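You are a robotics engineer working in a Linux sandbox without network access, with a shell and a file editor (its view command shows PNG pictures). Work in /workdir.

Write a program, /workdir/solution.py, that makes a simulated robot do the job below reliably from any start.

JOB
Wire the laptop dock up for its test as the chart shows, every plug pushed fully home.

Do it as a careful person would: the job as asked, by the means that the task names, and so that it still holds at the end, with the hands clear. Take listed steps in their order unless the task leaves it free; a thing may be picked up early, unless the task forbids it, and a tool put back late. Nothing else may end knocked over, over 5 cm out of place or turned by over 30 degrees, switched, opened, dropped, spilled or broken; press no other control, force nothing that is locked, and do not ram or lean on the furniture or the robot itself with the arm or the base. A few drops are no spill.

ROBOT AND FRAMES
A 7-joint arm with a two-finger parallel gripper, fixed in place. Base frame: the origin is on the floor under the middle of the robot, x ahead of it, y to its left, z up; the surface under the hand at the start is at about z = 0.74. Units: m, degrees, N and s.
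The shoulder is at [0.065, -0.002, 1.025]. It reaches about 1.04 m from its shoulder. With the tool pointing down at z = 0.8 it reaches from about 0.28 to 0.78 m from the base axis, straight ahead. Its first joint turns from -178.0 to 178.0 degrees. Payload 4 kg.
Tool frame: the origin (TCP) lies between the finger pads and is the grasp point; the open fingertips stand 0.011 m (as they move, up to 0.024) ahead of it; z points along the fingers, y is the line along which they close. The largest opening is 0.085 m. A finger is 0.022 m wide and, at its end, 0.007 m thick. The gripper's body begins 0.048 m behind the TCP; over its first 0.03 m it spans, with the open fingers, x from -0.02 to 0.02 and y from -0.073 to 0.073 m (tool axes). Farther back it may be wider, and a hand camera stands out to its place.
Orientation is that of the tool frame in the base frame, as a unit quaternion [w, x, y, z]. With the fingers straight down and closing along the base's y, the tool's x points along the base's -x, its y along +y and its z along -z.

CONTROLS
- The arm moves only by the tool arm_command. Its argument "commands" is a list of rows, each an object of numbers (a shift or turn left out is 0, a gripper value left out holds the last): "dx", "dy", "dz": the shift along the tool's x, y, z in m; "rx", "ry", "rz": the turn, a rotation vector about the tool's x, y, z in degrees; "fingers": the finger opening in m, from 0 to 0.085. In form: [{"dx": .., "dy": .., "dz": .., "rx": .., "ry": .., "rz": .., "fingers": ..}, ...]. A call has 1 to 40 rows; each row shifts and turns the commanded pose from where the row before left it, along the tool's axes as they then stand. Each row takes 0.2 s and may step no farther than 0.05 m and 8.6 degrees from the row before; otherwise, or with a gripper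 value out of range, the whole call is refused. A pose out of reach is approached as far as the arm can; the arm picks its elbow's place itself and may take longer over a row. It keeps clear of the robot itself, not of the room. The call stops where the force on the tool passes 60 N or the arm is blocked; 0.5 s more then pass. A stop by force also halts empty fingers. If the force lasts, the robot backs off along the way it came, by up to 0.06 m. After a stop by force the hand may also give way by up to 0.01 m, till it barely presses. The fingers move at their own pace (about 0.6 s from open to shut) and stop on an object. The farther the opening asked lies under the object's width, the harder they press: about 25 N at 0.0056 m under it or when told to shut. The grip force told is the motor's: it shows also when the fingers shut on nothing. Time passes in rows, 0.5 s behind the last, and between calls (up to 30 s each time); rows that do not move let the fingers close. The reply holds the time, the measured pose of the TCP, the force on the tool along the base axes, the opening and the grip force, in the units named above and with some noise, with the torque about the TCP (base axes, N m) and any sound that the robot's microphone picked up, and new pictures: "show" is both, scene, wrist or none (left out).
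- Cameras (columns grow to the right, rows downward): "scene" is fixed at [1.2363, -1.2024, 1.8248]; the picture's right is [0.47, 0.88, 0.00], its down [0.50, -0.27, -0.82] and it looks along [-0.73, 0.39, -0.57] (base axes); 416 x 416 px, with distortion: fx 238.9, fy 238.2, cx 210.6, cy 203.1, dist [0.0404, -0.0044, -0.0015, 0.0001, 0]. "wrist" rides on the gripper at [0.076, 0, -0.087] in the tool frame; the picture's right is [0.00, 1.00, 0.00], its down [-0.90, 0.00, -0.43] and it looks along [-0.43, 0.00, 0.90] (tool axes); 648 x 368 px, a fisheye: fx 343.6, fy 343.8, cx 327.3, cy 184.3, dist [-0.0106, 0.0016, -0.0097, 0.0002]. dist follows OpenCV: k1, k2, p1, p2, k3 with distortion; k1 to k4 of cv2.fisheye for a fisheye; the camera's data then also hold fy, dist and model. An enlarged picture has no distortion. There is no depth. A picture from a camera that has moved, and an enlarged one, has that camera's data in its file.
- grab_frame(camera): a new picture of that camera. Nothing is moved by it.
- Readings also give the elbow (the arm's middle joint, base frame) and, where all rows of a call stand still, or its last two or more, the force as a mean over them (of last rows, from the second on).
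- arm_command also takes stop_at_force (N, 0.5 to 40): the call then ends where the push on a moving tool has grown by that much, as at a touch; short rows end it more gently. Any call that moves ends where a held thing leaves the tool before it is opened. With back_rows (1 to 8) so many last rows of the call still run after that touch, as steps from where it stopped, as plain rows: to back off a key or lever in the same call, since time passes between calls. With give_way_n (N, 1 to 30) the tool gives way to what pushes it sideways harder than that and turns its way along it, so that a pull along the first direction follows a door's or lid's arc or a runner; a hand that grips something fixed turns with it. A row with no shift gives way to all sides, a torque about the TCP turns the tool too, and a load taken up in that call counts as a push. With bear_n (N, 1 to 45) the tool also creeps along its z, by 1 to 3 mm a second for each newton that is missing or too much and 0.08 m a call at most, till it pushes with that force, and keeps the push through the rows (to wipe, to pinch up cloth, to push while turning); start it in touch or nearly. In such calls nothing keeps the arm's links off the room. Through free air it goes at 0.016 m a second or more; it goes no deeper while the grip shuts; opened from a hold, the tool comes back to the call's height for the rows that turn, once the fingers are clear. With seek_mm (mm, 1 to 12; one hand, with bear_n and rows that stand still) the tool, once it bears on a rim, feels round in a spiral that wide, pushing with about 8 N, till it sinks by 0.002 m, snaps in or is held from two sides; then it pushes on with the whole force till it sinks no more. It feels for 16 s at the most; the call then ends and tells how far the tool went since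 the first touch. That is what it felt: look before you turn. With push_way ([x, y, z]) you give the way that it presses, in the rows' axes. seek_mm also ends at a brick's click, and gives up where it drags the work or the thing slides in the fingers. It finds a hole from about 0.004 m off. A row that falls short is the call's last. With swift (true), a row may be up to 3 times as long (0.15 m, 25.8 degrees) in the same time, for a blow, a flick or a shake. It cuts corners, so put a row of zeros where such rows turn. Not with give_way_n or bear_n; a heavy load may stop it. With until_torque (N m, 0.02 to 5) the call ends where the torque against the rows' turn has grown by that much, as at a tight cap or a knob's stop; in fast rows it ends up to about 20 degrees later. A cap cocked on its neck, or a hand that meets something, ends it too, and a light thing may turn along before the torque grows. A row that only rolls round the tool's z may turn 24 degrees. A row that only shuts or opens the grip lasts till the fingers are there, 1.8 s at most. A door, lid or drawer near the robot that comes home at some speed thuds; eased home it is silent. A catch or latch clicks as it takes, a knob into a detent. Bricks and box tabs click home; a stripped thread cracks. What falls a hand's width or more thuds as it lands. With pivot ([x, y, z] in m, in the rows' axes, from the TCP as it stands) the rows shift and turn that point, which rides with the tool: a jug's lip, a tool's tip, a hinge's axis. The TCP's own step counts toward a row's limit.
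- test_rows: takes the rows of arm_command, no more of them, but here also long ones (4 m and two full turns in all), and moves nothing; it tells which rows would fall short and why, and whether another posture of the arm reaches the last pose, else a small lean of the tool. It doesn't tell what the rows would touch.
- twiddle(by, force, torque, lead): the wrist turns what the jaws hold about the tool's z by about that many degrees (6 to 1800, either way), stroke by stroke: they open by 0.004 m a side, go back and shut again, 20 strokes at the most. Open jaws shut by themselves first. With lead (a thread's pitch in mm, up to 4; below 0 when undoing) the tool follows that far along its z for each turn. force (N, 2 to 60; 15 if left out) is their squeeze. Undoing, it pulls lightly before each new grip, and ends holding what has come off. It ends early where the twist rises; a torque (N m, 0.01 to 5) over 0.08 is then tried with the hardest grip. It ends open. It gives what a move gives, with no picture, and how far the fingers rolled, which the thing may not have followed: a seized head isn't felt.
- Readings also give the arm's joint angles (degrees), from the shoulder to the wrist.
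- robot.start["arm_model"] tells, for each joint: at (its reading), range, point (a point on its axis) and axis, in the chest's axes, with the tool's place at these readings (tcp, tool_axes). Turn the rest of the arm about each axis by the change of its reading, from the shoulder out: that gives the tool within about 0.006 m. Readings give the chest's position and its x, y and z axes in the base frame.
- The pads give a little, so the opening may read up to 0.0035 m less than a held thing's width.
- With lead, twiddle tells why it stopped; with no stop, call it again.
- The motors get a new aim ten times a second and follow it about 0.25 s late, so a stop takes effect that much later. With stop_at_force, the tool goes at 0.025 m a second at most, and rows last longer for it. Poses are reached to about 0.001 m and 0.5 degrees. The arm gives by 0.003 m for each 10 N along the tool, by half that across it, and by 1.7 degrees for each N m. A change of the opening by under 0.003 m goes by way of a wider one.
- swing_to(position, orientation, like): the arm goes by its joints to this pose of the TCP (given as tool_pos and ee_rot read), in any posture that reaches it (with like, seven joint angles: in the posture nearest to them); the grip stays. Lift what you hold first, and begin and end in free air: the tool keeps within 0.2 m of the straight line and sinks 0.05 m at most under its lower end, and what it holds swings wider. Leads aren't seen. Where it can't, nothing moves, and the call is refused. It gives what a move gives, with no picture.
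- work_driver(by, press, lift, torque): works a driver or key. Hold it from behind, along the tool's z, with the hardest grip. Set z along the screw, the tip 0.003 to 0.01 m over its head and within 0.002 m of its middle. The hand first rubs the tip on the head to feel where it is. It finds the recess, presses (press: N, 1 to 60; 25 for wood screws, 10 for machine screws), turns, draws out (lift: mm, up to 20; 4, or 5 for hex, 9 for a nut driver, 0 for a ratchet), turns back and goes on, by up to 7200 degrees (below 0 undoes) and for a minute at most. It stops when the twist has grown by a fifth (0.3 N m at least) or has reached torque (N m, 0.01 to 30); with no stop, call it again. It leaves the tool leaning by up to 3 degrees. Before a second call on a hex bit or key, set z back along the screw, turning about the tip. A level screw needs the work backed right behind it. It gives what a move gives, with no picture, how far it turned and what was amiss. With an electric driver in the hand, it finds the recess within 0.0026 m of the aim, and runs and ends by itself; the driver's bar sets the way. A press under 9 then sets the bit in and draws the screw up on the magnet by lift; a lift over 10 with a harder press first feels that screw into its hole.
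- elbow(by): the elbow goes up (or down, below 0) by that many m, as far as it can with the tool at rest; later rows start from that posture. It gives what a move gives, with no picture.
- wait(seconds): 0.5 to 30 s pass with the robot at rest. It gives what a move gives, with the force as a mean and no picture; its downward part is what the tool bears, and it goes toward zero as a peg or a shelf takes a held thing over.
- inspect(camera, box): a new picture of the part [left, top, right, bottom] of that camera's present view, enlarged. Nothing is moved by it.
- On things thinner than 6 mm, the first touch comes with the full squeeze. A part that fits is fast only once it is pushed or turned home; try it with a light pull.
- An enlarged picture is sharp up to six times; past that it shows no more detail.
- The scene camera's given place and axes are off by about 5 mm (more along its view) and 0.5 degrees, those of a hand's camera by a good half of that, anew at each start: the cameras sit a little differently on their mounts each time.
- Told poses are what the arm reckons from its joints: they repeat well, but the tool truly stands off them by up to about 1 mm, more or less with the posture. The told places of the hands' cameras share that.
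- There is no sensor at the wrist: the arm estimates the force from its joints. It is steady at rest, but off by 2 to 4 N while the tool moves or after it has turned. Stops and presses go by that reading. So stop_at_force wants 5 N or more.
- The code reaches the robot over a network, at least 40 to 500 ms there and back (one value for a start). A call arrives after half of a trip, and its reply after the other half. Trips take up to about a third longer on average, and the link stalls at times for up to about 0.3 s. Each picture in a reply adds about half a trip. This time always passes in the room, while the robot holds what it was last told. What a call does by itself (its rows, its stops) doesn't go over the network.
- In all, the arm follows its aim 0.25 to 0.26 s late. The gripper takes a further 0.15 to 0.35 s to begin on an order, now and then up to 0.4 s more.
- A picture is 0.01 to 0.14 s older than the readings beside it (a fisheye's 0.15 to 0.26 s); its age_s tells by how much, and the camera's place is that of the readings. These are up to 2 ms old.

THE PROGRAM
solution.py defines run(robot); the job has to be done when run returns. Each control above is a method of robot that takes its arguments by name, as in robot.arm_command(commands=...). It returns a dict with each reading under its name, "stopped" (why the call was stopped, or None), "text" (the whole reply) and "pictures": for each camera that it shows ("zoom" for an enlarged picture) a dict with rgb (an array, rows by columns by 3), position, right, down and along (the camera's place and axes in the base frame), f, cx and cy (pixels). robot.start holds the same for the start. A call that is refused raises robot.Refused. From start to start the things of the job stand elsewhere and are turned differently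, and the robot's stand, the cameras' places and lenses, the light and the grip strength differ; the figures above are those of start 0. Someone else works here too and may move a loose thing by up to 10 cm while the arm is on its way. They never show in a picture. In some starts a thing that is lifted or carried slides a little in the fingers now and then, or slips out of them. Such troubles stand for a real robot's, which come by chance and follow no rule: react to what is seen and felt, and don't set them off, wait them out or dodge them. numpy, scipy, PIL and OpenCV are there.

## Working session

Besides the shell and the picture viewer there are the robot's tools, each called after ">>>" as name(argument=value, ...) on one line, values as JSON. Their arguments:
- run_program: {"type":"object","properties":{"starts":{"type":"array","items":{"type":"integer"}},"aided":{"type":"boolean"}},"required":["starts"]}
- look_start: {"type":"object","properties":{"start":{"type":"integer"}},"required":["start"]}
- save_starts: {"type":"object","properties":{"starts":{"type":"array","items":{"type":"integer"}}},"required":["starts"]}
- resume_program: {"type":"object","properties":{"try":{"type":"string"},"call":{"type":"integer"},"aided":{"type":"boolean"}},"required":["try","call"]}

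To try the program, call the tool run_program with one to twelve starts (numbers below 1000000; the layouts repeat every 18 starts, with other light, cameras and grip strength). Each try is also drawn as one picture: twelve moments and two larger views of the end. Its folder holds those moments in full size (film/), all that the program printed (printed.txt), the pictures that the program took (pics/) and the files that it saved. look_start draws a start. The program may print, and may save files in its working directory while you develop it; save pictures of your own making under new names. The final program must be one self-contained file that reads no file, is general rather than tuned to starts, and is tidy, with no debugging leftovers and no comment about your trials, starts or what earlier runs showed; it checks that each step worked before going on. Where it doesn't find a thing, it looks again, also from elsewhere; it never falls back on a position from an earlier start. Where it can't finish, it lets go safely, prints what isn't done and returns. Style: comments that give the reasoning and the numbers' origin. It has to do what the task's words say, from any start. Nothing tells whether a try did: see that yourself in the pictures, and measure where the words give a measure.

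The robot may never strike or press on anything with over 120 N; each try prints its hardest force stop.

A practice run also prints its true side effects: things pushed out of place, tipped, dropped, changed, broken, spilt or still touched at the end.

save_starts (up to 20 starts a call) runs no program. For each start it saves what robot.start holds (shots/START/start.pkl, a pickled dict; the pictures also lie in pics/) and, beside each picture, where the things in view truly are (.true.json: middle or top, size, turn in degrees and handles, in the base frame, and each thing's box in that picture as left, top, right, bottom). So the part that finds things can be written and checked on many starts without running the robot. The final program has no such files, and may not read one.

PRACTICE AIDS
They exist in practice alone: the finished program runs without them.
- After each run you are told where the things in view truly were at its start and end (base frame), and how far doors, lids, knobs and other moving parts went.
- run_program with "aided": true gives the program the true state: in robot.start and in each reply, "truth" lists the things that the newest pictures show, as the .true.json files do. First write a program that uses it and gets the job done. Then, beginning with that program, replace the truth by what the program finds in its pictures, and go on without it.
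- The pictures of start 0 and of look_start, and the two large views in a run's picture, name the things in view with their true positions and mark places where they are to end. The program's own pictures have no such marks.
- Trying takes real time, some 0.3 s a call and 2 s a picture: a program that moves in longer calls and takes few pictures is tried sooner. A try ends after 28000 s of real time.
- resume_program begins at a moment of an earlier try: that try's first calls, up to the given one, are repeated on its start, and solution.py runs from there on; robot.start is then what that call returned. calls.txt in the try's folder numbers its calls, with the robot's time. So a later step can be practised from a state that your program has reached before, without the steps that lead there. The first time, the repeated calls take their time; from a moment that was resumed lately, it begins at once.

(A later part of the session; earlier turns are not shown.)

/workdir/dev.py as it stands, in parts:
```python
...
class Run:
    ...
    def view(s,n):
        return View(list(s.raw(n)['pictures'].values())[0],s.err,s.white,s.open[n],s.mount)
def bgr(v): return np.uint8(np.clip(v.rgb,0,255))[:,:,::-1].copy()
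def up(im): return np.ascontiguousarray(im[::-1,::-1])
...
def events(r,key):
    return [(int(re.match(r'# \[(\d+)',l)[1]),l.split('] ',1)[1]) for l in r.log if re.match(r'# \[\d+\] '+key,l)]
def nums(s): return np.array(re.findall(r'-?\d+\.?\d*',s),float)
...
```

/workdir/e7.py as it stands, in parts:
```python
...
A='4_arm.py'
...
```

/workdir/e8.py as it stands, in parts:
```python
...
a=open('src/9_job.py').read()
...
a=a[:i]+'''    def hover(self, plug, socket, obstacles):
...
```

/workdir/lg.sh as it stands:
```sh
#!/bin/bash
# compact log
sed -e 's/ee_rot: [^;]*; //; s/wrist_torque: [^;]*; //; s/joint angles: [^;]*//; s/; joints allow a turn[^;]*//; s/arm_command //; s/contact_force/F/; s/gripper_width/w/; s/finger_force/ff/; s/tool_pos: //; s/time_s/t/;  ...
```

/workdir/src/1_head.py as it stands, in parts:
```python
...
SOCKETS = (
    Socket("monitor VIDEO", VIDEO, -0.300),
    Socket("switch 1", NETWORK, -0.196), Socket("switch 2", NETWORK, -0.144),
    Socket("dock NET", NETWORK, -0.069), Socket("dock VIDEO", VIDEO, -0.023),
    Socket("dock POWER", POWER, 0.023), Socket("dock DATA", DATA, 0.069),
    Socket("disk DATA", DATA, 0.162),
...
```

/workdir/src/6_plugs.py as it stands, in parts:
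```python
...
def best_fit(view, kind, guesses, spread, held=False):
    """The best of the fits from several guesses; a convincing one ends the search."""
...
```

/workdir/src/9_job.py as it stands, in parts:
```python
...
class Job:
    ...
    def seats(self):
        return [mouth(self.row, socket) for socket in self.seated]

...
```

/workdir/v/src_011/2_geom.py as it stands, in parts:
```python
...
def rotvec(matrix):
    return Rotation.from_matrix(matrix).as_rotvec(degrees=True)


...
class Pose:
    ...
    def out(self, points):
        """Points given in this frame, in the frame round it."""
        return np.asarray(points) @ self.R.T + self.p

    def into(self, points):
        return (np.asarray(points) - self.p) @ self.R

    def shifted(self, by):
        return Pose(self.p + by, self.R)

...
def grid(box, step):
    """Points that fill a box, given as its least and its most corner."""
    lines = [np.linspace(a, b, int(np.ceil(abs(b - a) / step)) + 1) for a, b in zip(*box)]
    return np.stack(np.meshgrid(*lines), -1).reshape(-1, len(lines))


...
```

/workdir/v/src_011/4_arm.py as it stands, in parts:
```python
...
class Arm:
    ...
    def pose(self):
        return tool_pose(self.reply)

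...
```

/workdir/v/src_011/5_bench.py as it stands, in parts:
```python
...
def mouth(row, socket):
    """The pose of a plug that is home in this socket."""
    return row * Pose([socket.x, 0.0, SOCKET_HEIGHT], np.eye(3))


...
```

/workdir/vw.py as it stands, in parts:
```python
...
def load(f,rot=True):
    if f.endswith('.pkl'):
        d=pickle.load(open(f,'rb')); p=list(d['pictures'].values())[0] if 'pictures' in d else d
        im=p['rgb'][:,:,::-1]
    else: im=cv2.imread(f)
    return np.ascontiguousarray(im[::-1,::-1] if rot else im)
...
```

View /workdir/v/a.png

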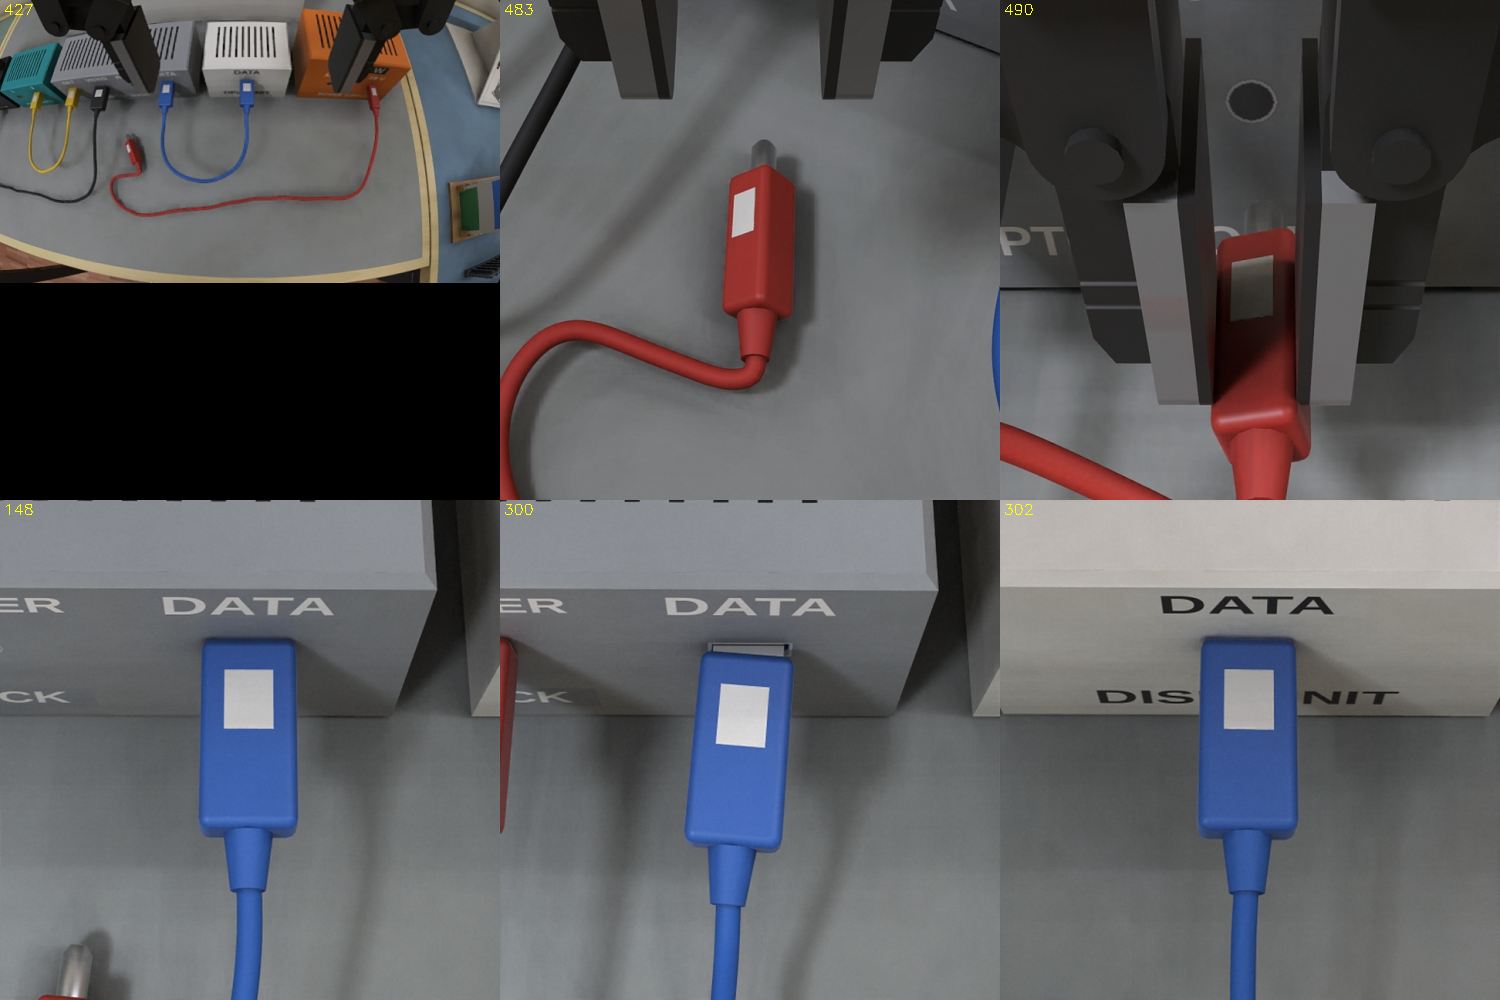

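```bash
cd /workdir && cat > t24.py <<'E'
from dev import *
from multiprocessing import Pool
def f(d):
    r=Run(d); out={}
    for n,l in events(r,'seat'):
        s=next(s for s in SOCKETS if l.startswith('seat '+s.name))
        if nums(l)[-2]<0.4: continue
        v=r.view(n); t=mouth(r.row,s)
        ft=best_fit(v,s.kind,[t.shifted(-o*t.R[:,1]) for o in (0,.005,.01)],(1,5,0.5,2,2,2))
        out.setdefault(s.name,[]).append([n,*(t.into(ft.pose.p)*1000),*rotvec(t.R.T@ft.pose.R),ft.body,ft.label])
    return d,out
R=Pool(2).map(f,sorted(glob.glob('runs/009*')+glob.glob('runs/010*')+glob.glob('runs/011*')+glob.glob('runs/018*')))
pickle.dump(R,open('v/seats.pkl','wb'))
E
sed -i 's/    r=Run(d); out={}/    out={}\n    try: r=Run(d)\n    except Exception: return d,out/' t24.py; OMP_NUM_THREADS=1 python3 t24.py; cat > t25.py <<'E'
import pickle,numpy as np
np.set_printoptions(precision=2,suppress=True,linewidth=200)
R=pickle.load(open('v/seats.pkl','rb')); D=[];A=[]
for d,o in R:
    for s,L in o.items():
        L=np.array(L); A.append(L[0,1:])
        if len(L)>1:
            x=L[-1]-L[-2]; D.append(x[1:])
            if x[2]<-0.6 or abs(L[-1,4])>2 or abs(L[-1,6])>1.3: print(d,s,L[-2],L[-1])
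D=np.array(D);A=np.array(A)
print(len(D)); print(np.percentile(D,[0,1,5,50,95,99,100],axis=0)); print(np.percentile(A,[0,1,5,50,95,99,100],axis=0))
E
python3 t25.py
```

```text
runs/009_start1 dock POWER [202.    -0.63   1.98  -0.18  -0.42   0.15   0.07   1.     1.  ] [217.    -0.68   0.23  -0.14  -0.27  -0.     0.21   1.     1.  ]
runs/009_start10 dock NET [53.    0.8   0.8  -0.11 -0.14  0.09  0.17  1.    1.  ] [246.     0.37   0.18  -0.13  -0.15   0.03   0.21   1.     1.  ]
runs/009_start10 dock DATA [95.    1.08  0.82 -0.19 -0.41  0.22  0.09  0.99  1.  ] [252.     0.8   -0.    -0.23  -0.51   0.14   0.12   0.99   1.  ]
runs/009_start11 disk DATA [175.    -0.08   1.48  -0.2   -0.32   0.01  -0.04   1.     1.  ] [223.     0.2    0.87  -0.2   -0.34   0.1   -0.04   1.     1.  ]
runs/009_start4 dock VIDEO [366.    -0.14   0.56   0.04   0.09  -0.43  -0.16   0.86   1.  ] [379.    -0.49  -0.3    0.03   0.25  -0.31  -0.11   0.87   1.  ]
runs/009_start4 monitor VIDEO [315.     0.58  -0.85   0.03  -0.14  -0.3    7.18   0.84   1.  ] [373.     0.31  -0.99   0.     0.21  -0.51   6.71   0.94   1.  ]
runs/009_start4 dock POWER [323.    -0.33  -0.35  -0.05  -0.1   -0.58   0.04   0.87   1.  ] [381.     0.25  -0.51   0.     0.04   1.    -2.69   0.7    1.  ]
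runs/009_start6 switch 2 [94.   -0.61  1.08  0.06  0.56 -0.16  0.06  0.98  1.  ] [262.    -0.57   0.39  -0.09   0.02  -0.2    0.1    1.     1.  ]
runs/009_start7 dock VIDEO [92.   -0.3   0.79  0.1   0.45  0.02  0.01  0.95  1.  ] [212.     0.17  -0.05   0.12   0.79   0.2    0.02   0.98   1.  ]
runs/009_start7 dock DATA [161.    -0.42   0.76  -0.27  -0.57  -0.04   0.02   0.99   1.  ] [218.     0.72   0.11  -0.18  -0.35   0.18  -0.01   0.99   1.  ]
runs/010_start16 disk DATA [66.   -0.59  0.73 -0.22 -0.43  0.01 -0.09  0.97  1.  ] [207.    -0.25  -0.26  -0.23  -0.54   0.04  -0.17   0.96   1.  ]
runs/010_start16 dock POWER [150.    -0.75   0.64   0.03   0.12  -0.07   0.06   0.96   1.  ] [203.    -0.08  -0.     0.02   0.17   0.01   0.02   0.93   1.  ]
runs/011_start35 monitor VIDEO [165.    -0.23   1.82   0.12   0.42  -0.15  -0.08   0.9    1.  ] [312.    -0.2    1.09   0.19   0.85  -0.33  -0.14   0.93   1.  ]
runs/011_start35 supply 19 V [268.    -0.42   0.86   0.04   0.25  -0.21   0.11   0.95   1.  ] [331.    -0.09   0.11   0.03   0.26  -0.01   0.1    0.97   1.  ]
runs/018_start0 monitor VIDEO [291.    -0.03   2.12   0.17   0.92  -0.02   0.11   0.89   1.  ] [346.    -0.01   1.13   0.13   0.82  -0.16   0.04   0.9    1.  ]
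runs/018_start1 supply 19 V [305.     0.6    3.94  -0.19  -0.62  -0.05   0.02   1.     1.  ] [385.    -1.01   2.5   -0.25  -0.59  -0.35  -0.25   0.92   1.  ]
runs/018_start1 disk DATA [326.     0.28   3.61   0.04   0.11   0.29  -0.17   0.99   1.  ] [383.    -0.68   1.89  -0.07  -0.06   0.07   0.02   1.     1.  ]
runs/018_start11 dock DATA [148.     0.14   0.51  -0.28  -0.56   0.06   0.03   1.     1.  ] [300.    -0.46  -1.9   -0.01   0.04  -0.01  -3.26   0.73   1.  ]
runs/018_start13 disk DATA [267.     0.04   1.76  -0.13  -0.22   0.55   0.04   0.97   1.  ] [356.     0.04   0.7   -0.22  -0.58   0.71   0.06   0.93   1.  ]
runs/018_start13 supply 19 V [314.    -0.48   1.12  -0.11  -0.22  -0.01  -0.04   0.98   1.  ] [363.    -0.4    0.34  -0.18  -0.45  -0.23  -0.22   0.95   1.  ]
runs/018_start2 switch 2 [101.    -0.39   0.92  -0.     0.29  -0.31   0.01   1.     1.  ] [309.     0.3   -0.19  -0.13  -0.26  -0.49   3.15   0.96   1.  ]
runs/018_start2 dock VIDEO [305.    -0.86   1.68   0.14   0.72  -0.38   0.07   1.     1.  ] [313.    -0.42   0.44   0.24   1.15  -0.14   0.13   1.     1.  ]
runs/018_start7 disk DATA [188.    -0.64   1.18  -0.13  -0.17  -0.14  -0.01   0.98   1.  ] [316.    -0.24   0.53  -0.18  -0.33  -0.65  -0.09   1.     1.  ]
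runs/018_start8 switch 2 [164.     0.14   1.54   0.05   0.39   1.08   0.08   0.85   1.  ] [319.    -0.08   0.68  -0.03   0.22   0.21   0.04   1.     1.  ]
runs/018_start9 dock DATA [202.     0.16   0.96  -0.26  -0.57  -0.    -0.07   1.     1.  ] [360.     0.18   0.36  -0.26  -0.56   0.06  -0.01   1.     1.  ]
356
[[-1.61 -2.41 -0.34 -1.35 -1.22 -3.29 -0.42 -0.21]
 [-1.09 -1.33 -0.24 -0.92 -0.81 -0.36 -0.3   0.  ]
 [-0.47 -0.65 -0.12 -0.44 -0.3  -0.14 -0.08  0.  ]
 [-0.   -0.03  0.    0.   -0.01 -0.    0.    0.  ]
 [ 0.46  0.42  0.1   0.38  0.18  0.11  0.05  0.  ]
 [ 0.75  3.24  0.2   0.66  0.54  0.25  0.1   0.  ]
 [ 1.13  6.02  0.27  0.8   1.58  3.14  0.15  0.  ]]
[[ -1.36 -10.99  -0.33  -0.92  -1.36  -7.12   0.42   0.5 ]
 [ -1.05  -5.35  -0.31  -0.71  -1.11  -0.34   0.82   1.  ]
 [ -0.75  -0.05  -0.28  -0.63  -0.56  -0.2    0.87   1.  ]
 [ -0.15   0.61  -0.04   0.04  -0.03   0.     0.99   1.  ]
 [  0.56   1.53   0.2    0.96   0.53   0.19   1.     1.  ]
 [  1.19   2.03   0.23   1.12   0.91   0.29   1.     1.  ]
 [  2.89   3.94   0.27   1.28   2.7    0.99   1.     1.  ]]
```

```bash
cd /workdir && cat > t26.py <<'E'
from dev import *
ims=[]
for d,n in (('009_start4',315),('009_start4',373),('009_start4',381),('018_start2',309),('018_start1',305),('018_start1',326),('018_start11',300),('018_start0',291)):
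    r=Run('runs/'+d); im=up(bgr(r.view(n))); im=im[60:435,140:515]; im=np.uint8(255*(im/255.)**0.6); cv2.putText(im,f'{d} {n}',(3,14),0,0.5,(0,255,255),1); ims.append(im)
cv2.imwrite('v/a.png',vw.grid(ims,4))
E
python3 t26.py; ./lg.sh runs/009_start4 200 | awk '/^30[0-9] /{f=1} /^325 /{f=0} f' | cut -c1-200; grep -E "calib|ROW" runs/018_start1/log.txt runs/009_start1/log.txt
```

```text
300 inspect rows=0 {'camera': 'wrist', 'box': [240, 184, 396, 340]} :: 3.76 times
# [300] hold red [-0.5975  0.0135  1.1972] [-0.8977 -0.091   0.3288] 1.0 1.0
# [300] socket [2.8504 0.     2.0275]
301 rows=4 {} :: t: 630.0; [0.4949, 0.3672, 0.8051]; F: [-3.7, 4.4, -1.0]; w: 0.0112; ff: 20.4; 
302 rows=9 {'stop_at_force': 35} :: t: 632.5; [0.4983, 0.3732, 0.8046]; F: [-10.8, -3.3, 0.1]; mean force: [-10.54, -3.23, 0.1]; w: 0.0112; ff: 20.8; 
# [302] push 0.006 [-2.6481  3.4809 -0.4116] [ 5.1793  9.7314 -0.1   ] []
303 rows=10 {'stop_at_force': 35} :: t: 635.2; [0.5026, 0.3776, 0.8047]; F: [-12.9, -8.3, 3.6]; mean force: [-12.89, -8.35, 3.62]; w: 0.0112; ff: 21.7; ; heard: snap
# [303] push 0.017 [-2.6335  9.4293 -0.4746] [ 3.2262 15.0155 -3.62  ] ['snap']
304 rows=3 {} :: t: 636.5; [0.5026, 0.3776, 0.8047]; F: [-3.2, -0.1, 2.1]; w: 0.0112; ff: 20.5; 
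305 rows=3 {} :: t: 638.6; [0.5016, 0.3773, 0.8041]; F: [-1.7, 0.3, 1.7]; mean force: [-1.05, 0.53, 1.22]; w: 0.02; ff: 0.2; 
306 rows=5 {} :: t: 640.3; [0.4998, 0.3756, 0.8545]; F: [0.8, 2.3, -1.0]; w: 0.0204; ff: 0.6; ; heard: pop
307 rows=8 {} :: t: 642.6; [0.5164, 0.3915, 0.9053]; F: [0.6, -0.7, 1.4]; w: 0.0852; ff: 0.1; 
308 inspect rows=0 {'camera': 'wrist', 'box': [259, 57, 385, 183]} :: 4.82 times
# [308] seat dock POWER [-0.0742  0.004  -0.1854] 0.8796 1.0
309 rows=7 {} :: t: 645.3; [0.4293, 0.3061, 0.9987]; F: [-0.1, 0.6, 1.7]; w: 0.0852; ff: 0.0; 
310 swing_to rows=0 {} :: t: 649.8; [0.3717, 0.3631, 0.9986]; F: [-0.2, 1.8, 0.0]; w: 0.0852; ff: 0.1; 
311 swing_to rows=0 {} :: t: 654.2; [0.316, 0.4202, 0.9984]; F: [2.3, -2.4, 0.6]; w: 0.0852; ff: 0.1; 
312 swing_to rows=0 {} :: t: 658.6; [0.2578, 0.477, 0.9982]; F: [2.0, 0.9, 2.4]; w: 0.0852; ff: 0.0; 
313 swing_to rows=0 {} :: t: 662.9; [0.2014, 0.5342, 0.9977]; F: [1.5, 2.4, 3.3]; w: 0.0852; ff: 0.1; 
314 rows=8 {} :: t: 665.2; [0.2866, 0.6195, 0.9059]; F: [2.8, 1.7, 2.9]; w: 0.0852; ff: 0.0; 
315 inspect rows=0 {'camera': 'wrist', 'box': [257, 58, 383, 184]} :: 4.83 times
# [315] seat monitor VIDEO [ 0.6316 -0.7946  0.029 ] 0.8651 1.0
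316 rows=13 {} :: t: 668.9; [0.3995, 0.5113, 0.9058]; F: [3.4, 1.5, 4.9]; w: 0.0852; ff: 0.0; 
317 inspect rows=0 {'camera': 'wrist', 'box': [258, 58, 384, 184]} :: 4.83 times
# [317] seat switch 2 [-0.3848  0.3918 -0.1303] 0.9905 1.0
318 rows=10 {} :: t: 672.0; [0.4525, 0.4587, 0.9053]; F: [1.7, 2.4, 4.5]; w: 0.0852; ff: 0.0; 
319 inspect rows=0 {'camera': 'wrist', 'box': [258, 59, 384, 185]} :: 4.84 times
# [319] seat dock NET [-0.5217  0.6486 -0.0035] 0.8667 1.0
320 rows=9 {} :: t: 675.0; [0.4833, 0.4241, 0.9057]; F: [3.7, 1.1, 4.7]; w: 0.0852; ff: 0.1; 
321 inspect rows=0 {'camera': 'wrist', 'box': [258, 58, 384, 184]} :: 4.83 times
# [321] seat dock VIDEO [ 0.4482 -4.1946 -0.0071] 0.1032 0.1364
322 rows=9 {} :: t: 678.1; [0.5153, 0.3915, 0.9059]; F: [3.0, 2.9, 3.5]; w: 0.0852; ff: 0.2; 
323 inspect rows=0 {'camera': 'wrist', 'box': [258, 59, 384, 185]} :: 4.84 times
# [323] seat dock POWER [-0.2577 -0.323  -0.0858] 0.8704 1.0
324 rows=9 {} :: t: 681.0; [0.5485, 0.3587, 0.9057]; F: [2.8, 1.1, 2.6]; w: 0.0852; ff: 0.1; 
runs/018_start1/log.txt:# [8] calib 4 [ 0.0108 -0.1407  0.1464 -0.0627  0.0009 -0.5041  0.5339  0.0203  0.0097  0.0151] 0.0 0.0
runs/018_start1/log.txt:# [12] calib 8 [-0.6017 -0.1224 -0.7236  0.0413 -0.0115 -1.5899  0.1638  0.0641  0.0195  0.0028] 0.0001 0.0
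runs/018_start1/log.txt:# [14] calib 12 [-0.1258  0.3215 -0.724   0.0709 -0.0241 -1.4933  0.1502  0.0589  0.0127 -0.0617] 0.0001 0.0
runs/018_start1/log.txt:# [16] calib 16 [-0.3315 -2.2048 -0.6432  0.0053 -1.5459 -2.7141 -1.1664  0.0276  0.002  -0.0595] 0.0001 0.0
runs/018_start1/log.txt:# [18] calib 20 [ 0.1017 -1.1231 -0.4459 -0.0404 -2.1806 -3.7454 -1.8463 -0.0708  0.0104 -0.0553] 0.0001 0.0
runs/018_start1/log.txt:# [20] calib 24 [ 0.0485 -0.3745 -0.3669 -0.0546 -2.2412 -4.0296 -2.1129 -0.0851 -0.0154 -0.0254] 0.0001 0.0
runs/018_start1/log.txt:# [20] ROW [0.3915 0.3695 0.7396] 44.9347 [-0.0022 -0.004  -0.0021] [-0.0851 -0.0154 -0.0254] [1.0096 1.0255 0.9649]
runs/009_start1/log.txt:# [9] calib 4 [ 0.4232  0.641   0.5681 -0.2806 -0.0026 -0.1846  0.1585  0.0075  0.0038  0.0011] 0.0 0.0
runs/009_start1/log.txt:# [13] calib 8 [ 0.5144  1.0184 -1.5809 -0.4507 -0.0413 -1.6197  1.2227  0.0628 -0.0177  0.0905] 0.0005 0.0001
runs/009_start1/log.txt:# [20] calib 12 [-2.7487  2.5119 -2.522  -0.1691  3.2647 -2.3878  2.299   0.2613  0.0077 -0.1102] 0.0008 0.0001
runs/009_start1/log.txt:# [22] calib 16 [-3.0332  1.9801 -2.9387 -0.08    2.318  -3.1929  2.4606  0.2348  0.184  -0.1753] 0.0009 0.0001
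runs/009_start1/log.txt:# [29] calib 20 [-0.5318 -0.3902 -0.1685  0.0656 -0.4367 -2.6063 -0.4687  0.1012  0.1053 -0.3381] 0.0017 0.0003
runs/009_start1/log.txt:# [31] calib 24 [-0.3361 -0.4174  0.5381 -0.1001 -0.0503 -1.7669 -1.3938  0.2069 -0.0105 -0.1756] 0.0019 0.0002
runs/009_start1/log.txt:# [31] ROW [0.3917 0.3719 0.7405] 45.0774 [-0.0001 -0.0018 -0.0014] [ 0.2069 -0.0105 -0.1756] [1.0088 1.0249 0.9663]
```

View /workdir/v/a.png

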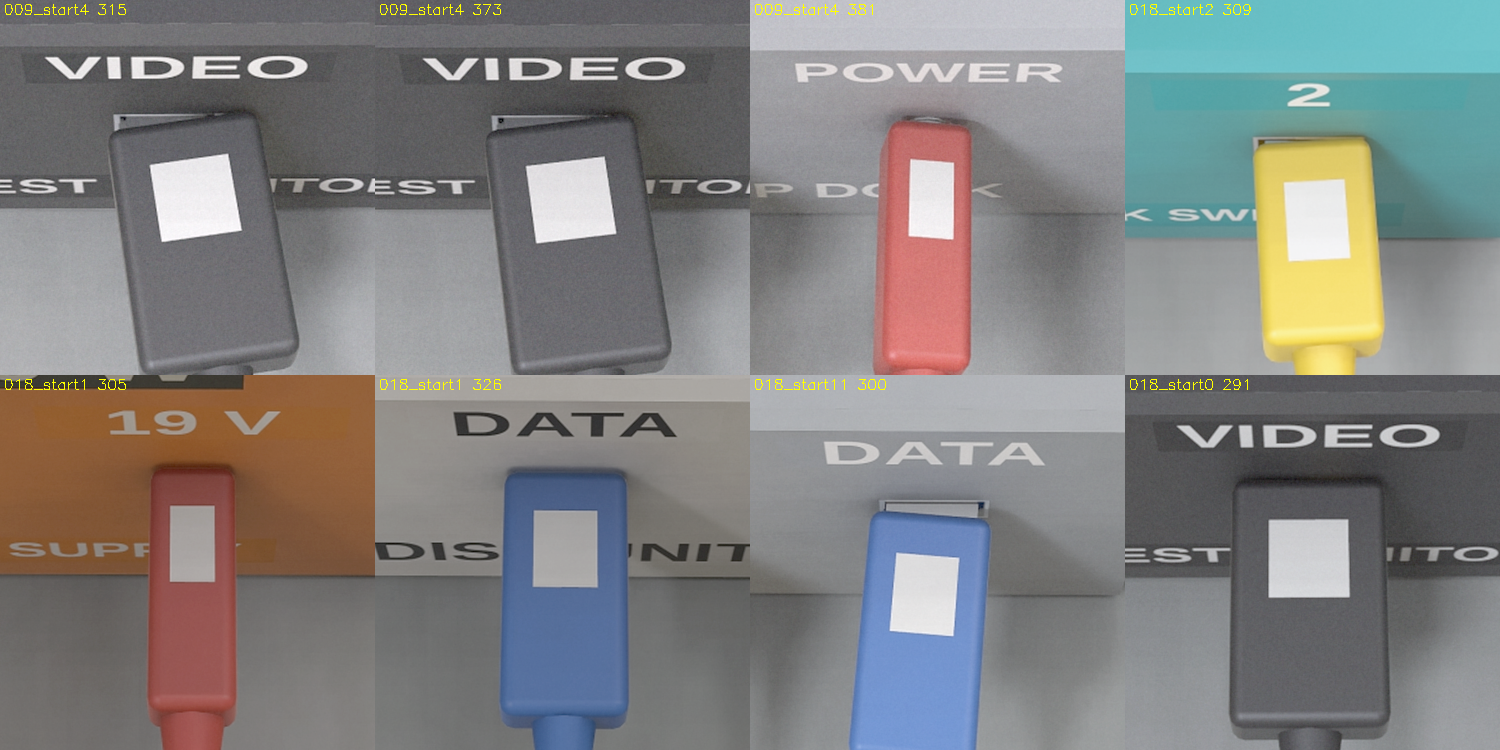

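```bash
cd /workdir && ls && wc -l src/*.py && cat src/9_job.py
```

```text
__pycache__
build.sh
dev.py
dev_tail.py
e1.py
e10.py
e11.py
e12.py
e13.py
e2.py
e3.py
e4.py
e5.py
e6.py
e7.py
e8.py
e9.py
exp1.py
exp2.py
exp3.py
extra.py
faults.py
lg.sh
lib0.py
meas.py
meas2.py
mkfaults.py
mkresume.py
mont.py
pics
plan1.py
plan2.py
pv.py
resume.py
runs
shots
sim.py
solution.py
src
st.py
start0
sub.py
t1.py
t10.py
t11.py
t12.py
t13.py
t14.py
t15.py
t16.py
t17.py
t18.py
t19.py
t2.py
t20.py
t21.py
t22.py
t23.py
t24.py
t25.py
t26.py
t3.py
t4.py
t5.py
t6.py
t7.py
t8.py
t9.py
v
vw.py
   68 src/1_head.py
  125 src/2_geom.py
  123 src/3_view.py
  217 src/4_arm.py
  145 src/5_bench.py
  220 src/6_plugs.py
  139 src/7_survey.py
  119 src/8_grips.py
  349 src/9_job.py
 1505 total
# ---------------------------------------------------------------- the job

class Job:
    """The wiring itself, with what is known of the plugs."""

    ROUNDS = 32  # eight plugs, and room for mishaps

    def __init__(self, arm, bench, wanted):
        self.arm, self.bench, self.row = arm, bench, bench.row
        # Short leads come first, as the long ones would be dragged over them. The dock's
        # end comes first, as the other end then springs away from the crowded middle.
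        self.wanted = sorted(wanted, key=lambda s: (KINDS.index(s.kind), abs(s.x)))
        self.seated = []  # sockets in which a plug was seen to be home
        self.loose = []  # plugs that were seen on the bench
        self.mistaken = []  # places at which a closer look showed no plug
        self.held = None  # the plug in the fingers, with its pose in the tool frame
        self.pushed = {}  # for each socket, how many pops had been heard when its plug went home
        self.failures = Counter()

    @property
    def todo(self):
        return [socket for socket in self.wanted if socket not in self.seated]

    @property
    def seats(self):
        return [mouth(self.row, socket) for socket in self.seated]

    def obstacles(self, without=(), also_seated=()):
        seated = [Plug(s.kind, mouth(self.row, s)) for s in [*self.seated, *also_seated]]
        return ([plug_points(plug, 0.07) for plug in seated]
                + [plug_points(plug, 0.02) for plug in self.loose if plug not in without])

    # ---- finding and choosing

    def look_over(self):
        """Find the loose plugs, from more places if some are missing."""
        missing = Counter(socket.kind for socket in self.todo)
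        here = self.row.into(self.arm.pose.p)[0]
        side = np.sign(min(self.todo, key=lambda socket: abs(socket.x - here)).x)
        seen = {kind: [] for kind in missing}
        for x, y in ((0.16, -0.11), (-0.16, -0.11), (-0.3, -0.08), (0.0, -0.08), (0.3, -0.08)):
            self.bench.look_down(self.row.out([side * x, y, 0.0]), 0.31)
            view = self.arm.look()
            for kind in missing:
                for score, guess in find_plugs(view, kind, self.row, self.seats):
                    fit = fit_plug(view, kind, guess, (3, 3, 1, 4, 8, 8), 0.003)
                    doubts = sum(np.linalg.norm(fit.pose.p - place) < 0.015 for place in self.mistaken)
                    seen[kind].append((score + fit.body + fit.label - 0.2 * doubts, fit.pose))
            found = [(merit, Plug(kind, pose)) for kind in missing
                     for merit, pose in distinct(seen[kind], kind)[:missing[kind]]]
            dbg("loose", [(p.kind.colour, round(float(m), 2), self.row.into(p.pose.p)[:2].round(3).tolist(), round(wrap(heading_of(p.pose.R[:, 1]) - self.bench.heading))) for m, p in found])
            # A plug that lies flat reaches a merit of 2 to 3, leads and shadows 1.5 at most.
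            self.loose = [plug for merit, plug in found if merit > 1.7]
            if len(self.loose) == len(self.todo):
                return
        self.loose = self.loose or [plug for _, plug in found]

    def choose(self):
        """The next plug and its socket: easy to pick, and not in the way of others once seated."""
        def cost(plug, gone, also_seated=()):
            choices = grips(plug, self.bench, self.obstacles([plug, gone], also_seated))
            return choices[0].cost if choices else 20.0

        def place(plug):
            return self.row.into(body_middle(*plug))[:2]

        options = []
        for rank, socket in enumerate(self.todo):
            mate = next(s for s in self.wanted if s.kind is socket.kind and s is not socket)
            middle, outward = (socket.x + mate.x) / 2, np.sign(socket.x - mate.x)
            plugs = [plug for plug in self.loose if plug.kind is socket.kind]
            if not plugs:
                continue
            plug = max(plugs, key=lambda p: outward * place(p)[0])  # so that the ends do not cross
            total = 0.3 * rank + 1.5 * self.failures[socket] + cost(plug, None)
            for other in self.loose:
                if other is not plug and other.pose.gap(mouth(self.row, socket))[0] < 0.15:
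                    total += cost(other, plug, [socket]) - cost(other, plug)
                # The lead will hang between its sockets and reach the bench some 0.11 m out.
                x, y = place(other)
                if other.kind is not plug.kind and abs(x - middle) < abs(socket.x - middle) + 0.015:
                    total += np.interp(-y, [0.08, 0.11], [0, 3])
            if mate in self.todo:
                total += 3 * (socket.kind in (NETWORK, DATA) and abs(mate.x) < abs(socket.x))
                total += 8 * (len(plugs) == 1 and outward * (place(plug)[0] - middle) < 0)
            options.append((total, plug, socket))
        dbg("options", [(s.name, round(float(c), 1)) for c, _, s in options])
        if not options:
            raise Trouble("no loose plug is to be seen")
        return min(options, key=lambda option: option[0])[1:]

    def examine(self, rough):
        """Measure a loose plug and the leads near it; from both sides too, if no label shows."""
        kind, middle, fits = rough.kind, body_middle(*rough), []
        view = from_behind = self.arm.zoom(middle, 0.05)
        for aside in (0.0, 0.12, -0.12):
            if aside:
                self.bench.look_down(middle + aside * rough.pose.R[:, 0], 0.25)
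                view = self.arm.zoom(middle, 0.045)
            starts = [rough.pose] + [pose for _, pose in find_plugs(view, kind, self.row, self.seats)[:2]]
            off = 30 if aside else 4  # it may not lie on the bench, but hang from a socket or a lead
            fit = best_fit(view, kind, ways_to_lie(kind, starts), (off, off, off, 6, 10, 10))
            dbg("close", kind.colour, fit.pose.p, self.row.into(body_middle(kind, fit.pose)), rotvec(self.row.R.T @ fit.pose.R), fit.body, fit.label)
            fits.append(fit._replace(pose=rested(kind, fit.pose, view.pose.p, self.row.p[2])))
            if min(fit.body, fit.label) > 0.5:
                break
        fit = max(fits, key=lambda f: f.body + f.label)
        if fit.body < 0.45 or any(fit.pose.gap(seat)[0] < 0.008 for seat in self.seats):
            self.mistaken.append(rough.pose.p)
            raise Trouble("the plug is not where it seemed to be")
        plug = Plug(kind, fit.pose)
        return plug, leads_beside(from_behind, plug)

    # ---- picking up and putting down

    def hover(self, plug, socket, obstacles):
        """Bring the open fingers over a plug, in a posture that also reaches its socket.

        A plug that lies turned far round can only be brought part of the way in one grip.
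        """
        choices = grips(plug, self.bench, obstacles, shallow=self.failures[socket] % 3 == 2)
        for share, grip in product((1.0, 0.6, 0.3), choices):
            upright_hold = rolled(grip.hold, -roll_in_hand(grip.hold))
            goal = grip.tool.toward(mouth(self.row, socket) * upright_hold.inverse(), share)
            poses = [backed(grip.tool, 0.07), grip.tool, grip.tool.toward(goal, 0.5), goal]
            if self.bench.reachable(*poses):
                far, angle = self.arm.aim.gap(poses[0])
                if far < 0.03 and angle < 20 and self.arm.can_follow(poses, 2):
                    self.arm.move(poses[0], step=0.012, fingers=grip.opening)
                else:
                    self.bench.go(*poses, fingers=grip.opening)
                return grip
        raise Trouble("the hand cannot get at the plug")

    def take(self, kind, grip, *by_way_of):
        """Lower the hovering fingers round a plug and shut them."""
        arm = self.arm
        dbg("grip", grip.tool.p, grip.cost, grip.opening, grip.hold.p, np.degrees(np.arccos(-grip.tool.R[2, 2])))
        if not arm.press(*by_way_of, grip.tool, step=0.005, rest=1, stop_at_force=10):
            arm.fingers(grip.opening + 0.012)  # this sweeps aside what is in the way
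            raise Trouble("a finger met something beside the plug")
        arm.fingers(0.0)
        # A plug that lay rolled by 30 degrees or so may stay that way, clamped by two edges.
        # The pads give a little; a lead, alone or beside the plug, makes 3 mm of a difference.
        for hold in (grip.hold, rolled(grip.hold, grip.askew)):
            if -0.0025 < arm.opening - breadth(kind, hold) < 0.0015:
                self.held = Plug(kind, hold)
                return
        arm.fingers(grip.opening + 0.012)
        raise Trouble("the fingers did not shut on the plug alone")

    def pick(self, rough, socket):
        obstacles = self.obstacles([rough])
        self.loose.remove(rough)
        self.hover(rough, socket, obstacles)
        plug, leads = self.examine(rough)
        grip = self.hover(plug, socket, obstacles)
        down, out = way_round_leads(plug, grip, leads, self.bench, obstacles)
        self.take(plug.kind, grip, backed(down, 0.07), down)
        # 55 mm up, the plug is clear of those that are seated.
        self.arm.move(backed(out, 0.001), backed(out, 0.055), step=0.01)

    def let_go(self):
        """Open just enough to miss the neighbouring plugs, and draw back."""
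        self.arm.fingers(self.arm.opening + 0.009)
        self.held = None
        self.arm.move(backed(self.arm.aim, 0.05), step=0.012)

    def put_down(self, socket):
        """Lay the held plug on a free place before its socket, as straight as the arm can.

        A plug that lay rolled is rolled back by up to 55 degrees, and tips the rest of the way.
        """
        arm, bench, (kind, hold) = self.arm, self.bench, self.held
        others = np.vstack([[self.row.p + UP]] + [points for points, _ in self.obstacles()])
        places = self.row.out([[socket.x + x, y, kind.height / 2]
                               for y in (-0.06, -0.09, -0.12) for x in (0.0, -0.03, 0.03)])
        place = max(places, key=lambda p: min(0.035, np.hypot(*(others - p)[:, :2].T).min()))
        skew = wrap(heading_of((arm.aim * hold).R[:, 1]) - bench.heading)
        roll = np.clip(roll_in_hand(hold), -55, 55)
        drawn_out = bench.raised(arm.aim, 0.0, 0.05)  # the tip may still be in a socket
        for unroll, left in product((roll, 0), (0.0, 0.2, 0.4, 0.7, 1.0)):
            frame = rolled(upright(place, bench.heading + left * skew), -unroll)
            R = frame.R @ tool_axes(90, lean_of(arm.aim))
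            down = bench.off_the_mat(Pose(place - R @ hold.p, R), arm.opening)
            way = [drawn_out, bench.raised(drawn_out, 0.08, 0.05), bench.raised(down, 0.08, 0.05)]
            if bench.clearance(down, arm.opening) > 0.005 and arm.can_follow([*way, down], 2):
                arm.move(*way, step=0.01)
                break
        else:
            down = bench.off_the_mat(arm.aim.shifted(-UP), arm.opening)
        arm.press(down, step=0.005, stop_at_force=8)
        self.let_go()

    # ---- plugging in

    def entering(self, target, depth):
        """The tool's pose with the held plug's tip so deep in a socket (before it, below 0)."""
        kind, hold = self.held
        tool = target * hold.inverse()
        square = abs(roll_in_hand(hold)) < 10 and -5 < lean_of(tool) < 45
        if not square or not self.bench.clearance(tool, self.arm.opening):
            raise Trouble("the plug sits badly in the fingers")
        return tool.shifted((depth - kind.tip) * target.R[:, 1])

    def sight(self, socket):
        """Measure the held plug and its socket in one picture, so that common errors cancel."""
        (kind, hold), target = self.held, mouth(self.row, socket)
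        if self.arm.opening < 0.006:
            raise Trouble("the plug has slipped out of the fingers")
        view = self.arm.zoom((self.arm.pose * hold).out([0.0, -0.003, 0.0]), 0.032)
        guesses = [nudged(kind, view.tool * hold, [0.0, slid, 0.0], [tipped, 0.0, 0.0])
                   for tipped, slid in product((0, 15, -15), (0.0, -0.006, 0.006, -0.012))]
        fit = best_fit(view, kind, guesses, (2, 4, 4, 5, 1, 1), held=True)
        dbg("hold", kind.colour, ((view.tool * hold).inverse() * fit.pose).p * 1000, rotvec(((view.tool * hold).inverse() * fit.pose).R), fit.body, fit.label)
        if fit.body + fit.label < 0.9:
            raise Trouble("the plug cannot be made out in the fingers")
        self.held = Plug(kind, view.tool.inverse() * fit.pose)
        pixel = find_socket(view, target, kind, 0.003)
        dbg("socket", None if pixel is None else target.into(view.on_plane(pixel, target.p, target.R[:, 1])) * 1000)
        if pixel is None:
            return target
        return Pose(view.on_plane(pixel, target.p, target.p - view.pose.p), target.R)

    def push_home(self, socket, target):
        """Push the held plug in, and let go if it went home. Tells whether it did.

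        The arm yields by about 1 mm for each 2 N, so aiming deeper sets the force. The
        first push shows whether the tip is in the hole or on its rim. The second gives
        some 16 N; the third follows only if the latch, which takes 11 N, has not snapped.
        """
        arm, (kind, hold) = self.arm, self.held
        snaps = arm.heard.count("snap")
        for aim in (0.009, kind.tip + 0.008, kind.tip + 0.013):
            arm.press(self.entering(target, aim), step=0.0015, rest=2, stop_at_force=30)
            depth = target.into((arm.pose * hold).p)[1] + kind.tip
            snapped = arm.heard.count("snap") > snaps
            dbg("push", aim, target.into((arm.pose * hold).p) * 1000 + [0, 1000 * kind.tip, 0], -np.array(arm.reply.get("mean force", arm.reply["contact_force"])) @ target.R, "snap" * snapped)
            if depth < 0.0025 or (snapped and aim > kind.tip):
                break
        arm.press(arm.pose, step=0.003)  # ease off, or the freed hand would jump ahead
        if not snapped and depth < kind.tip - 0.002:
            return False
        self.pushed[socket] = arm.heard.count("pop")
        self.let_go()
        return True

    def insert(self, socket):
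        """Carry the held plug to its socket, line it up and push it home."""
        arm, target = self.arm, mouth(self.row, socket)
        above = backed(self.entering(target, -0.02), 0.02)
        if not arm.can_follow([above, self.entering(target, 0.02)], 0):
            raise Trouble("the plug needs a new grip to be turned farther")
        arm.move(above, step=0.012)
        # The picture tells left and right well, so after a miss it is the height that is varied.
        for rise in (0.0, 0.0, 0.002, -0.002):
            arm.move(self.entering(target, -0.02), step=0.008, rest=2)
            target = self.sight(socket).shifted(rise * UP)
            arm.move(self.entering(target, -0.012), self.entering(target, -0.004), step=0.005)
            if self.push_home(socket, target):
                return
        raise Trouble("the plug does not find its way in")

    def is_home(self, socket):
        """Look whether a plug is fully home here; one that may stand out is pushed again.

        A gap is seen to about 1.5 mm. A plug that was felt to go home stays there unless it
        is pulled from its latch with a pop, so only a plain gap casts doubt on it.
        """
        kind, target = socket.kind, mouth(self.row, socket)
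        guesses = [target.shifted(-out * target.R[:, 1]) for out in (0.0, 0.005, 0.01)]
        for _ in range(3):
            self.bench.look_down(body_middle(kind, target), 0.22)
            view = self.arm.zoom(body_middle(kind, target), 0.04)
            fit = best_fit(view, kind, guesses, (1, 5, 0.5, 2, 2, 2))
            gap = -target.into(fit.pose.p)[1]
            dbg("seat", socket.name, target.into(fit.pose.p) * 1000, fit.body, fit.label)
            if fit.body + 0.4 * fit.label < 0.6 or not -0.004 < gap < kind.tip:
                return False
            felt = self.pushed.get(socket) == self.arm.heard.count("pop")
            if (felt and gap < 0.0028) or (fit.body + fit.label > 1.5 and gap < 0.0005):
                return True
            self.take(kind, self.hover(Plug(kind, fit.pose), socket, self.obstacles()))
            if not self.push_home(socket, target):
                break
        raise Trouble("the plug does not stay home")

    # ---- the whole

    def guarded(self, step, socket, *arguments):
        """Do a step. After trouble, say what it was and end with an empty hand."""
        try:
            return step(*arguments)
        except Trouble as trouble:
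            print(f"{socket.name if socket else 'Looking for plugs'}: {trouble}.")
            dbg("TROUBLE", socket and socket.name, trouble)
            self.failures[socket] += 1
        try:
            if self.held and self.arm.opening > 0.006:
                self.put_down(socket)
            else:
                self.let_go()
        except Trouble as trouble:
            print(f"While letting go: {trouble}.")
            self.let_go()

    def next_plug(self):
        self.look_over()
        return self.choose()

    def plug_in(self, plug, socket):
        self.pick(plug, socket)
        self.insert(socket)

    def wire(self):
        for _ in range(self.ROUNDS):
            plug, socket = self.guarded(self.next_plug, None) or (None, None)
            if socket:
                self.guarded(self.plug_in, socket, plug, socket)
            self.check([socket] if socket else self.todo)
            if not self.todo:  # later work may have tugged at earlier plugs
                self.check(sorted(self.wanted, key=lambda s: s.x))
            if not self.todo:
                return

    def check(self, sockets):
        for socket in sockets:
            self.seated = [s for s in self.seated if s is not socket]
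            if self.guarded(self.is_home, socket, socket):
                self.seated.append(socket)


def run(robot):
    arm = Arm(robot)
    bench, job = Bench(arm), None
    try:
        bench.find()
        job = Job(arm, bench, bench.wanted_sockets())
        job.wire()
        bench.look_down(bench.row.out([0.0, -0.06, 0.0]), 0.36)  # the hand ends well clear
    except Trouble as trouble:
        print(f"Stopped: {trouble}.")
        with suppress(Trouble):  # let go of whatever is held, gently and where it is
            arm.fingers(arm.opening + 0.009)
            arm.press(at_least(arm.aim, BENCH_Z + 0.2), step=0.015)
    if job and not job.todo:
        print("All eight plugs are home.")
    else:
        print("Not done:", ", ".join(socket.name for socket in job.todo) if job else "all plugs")
```

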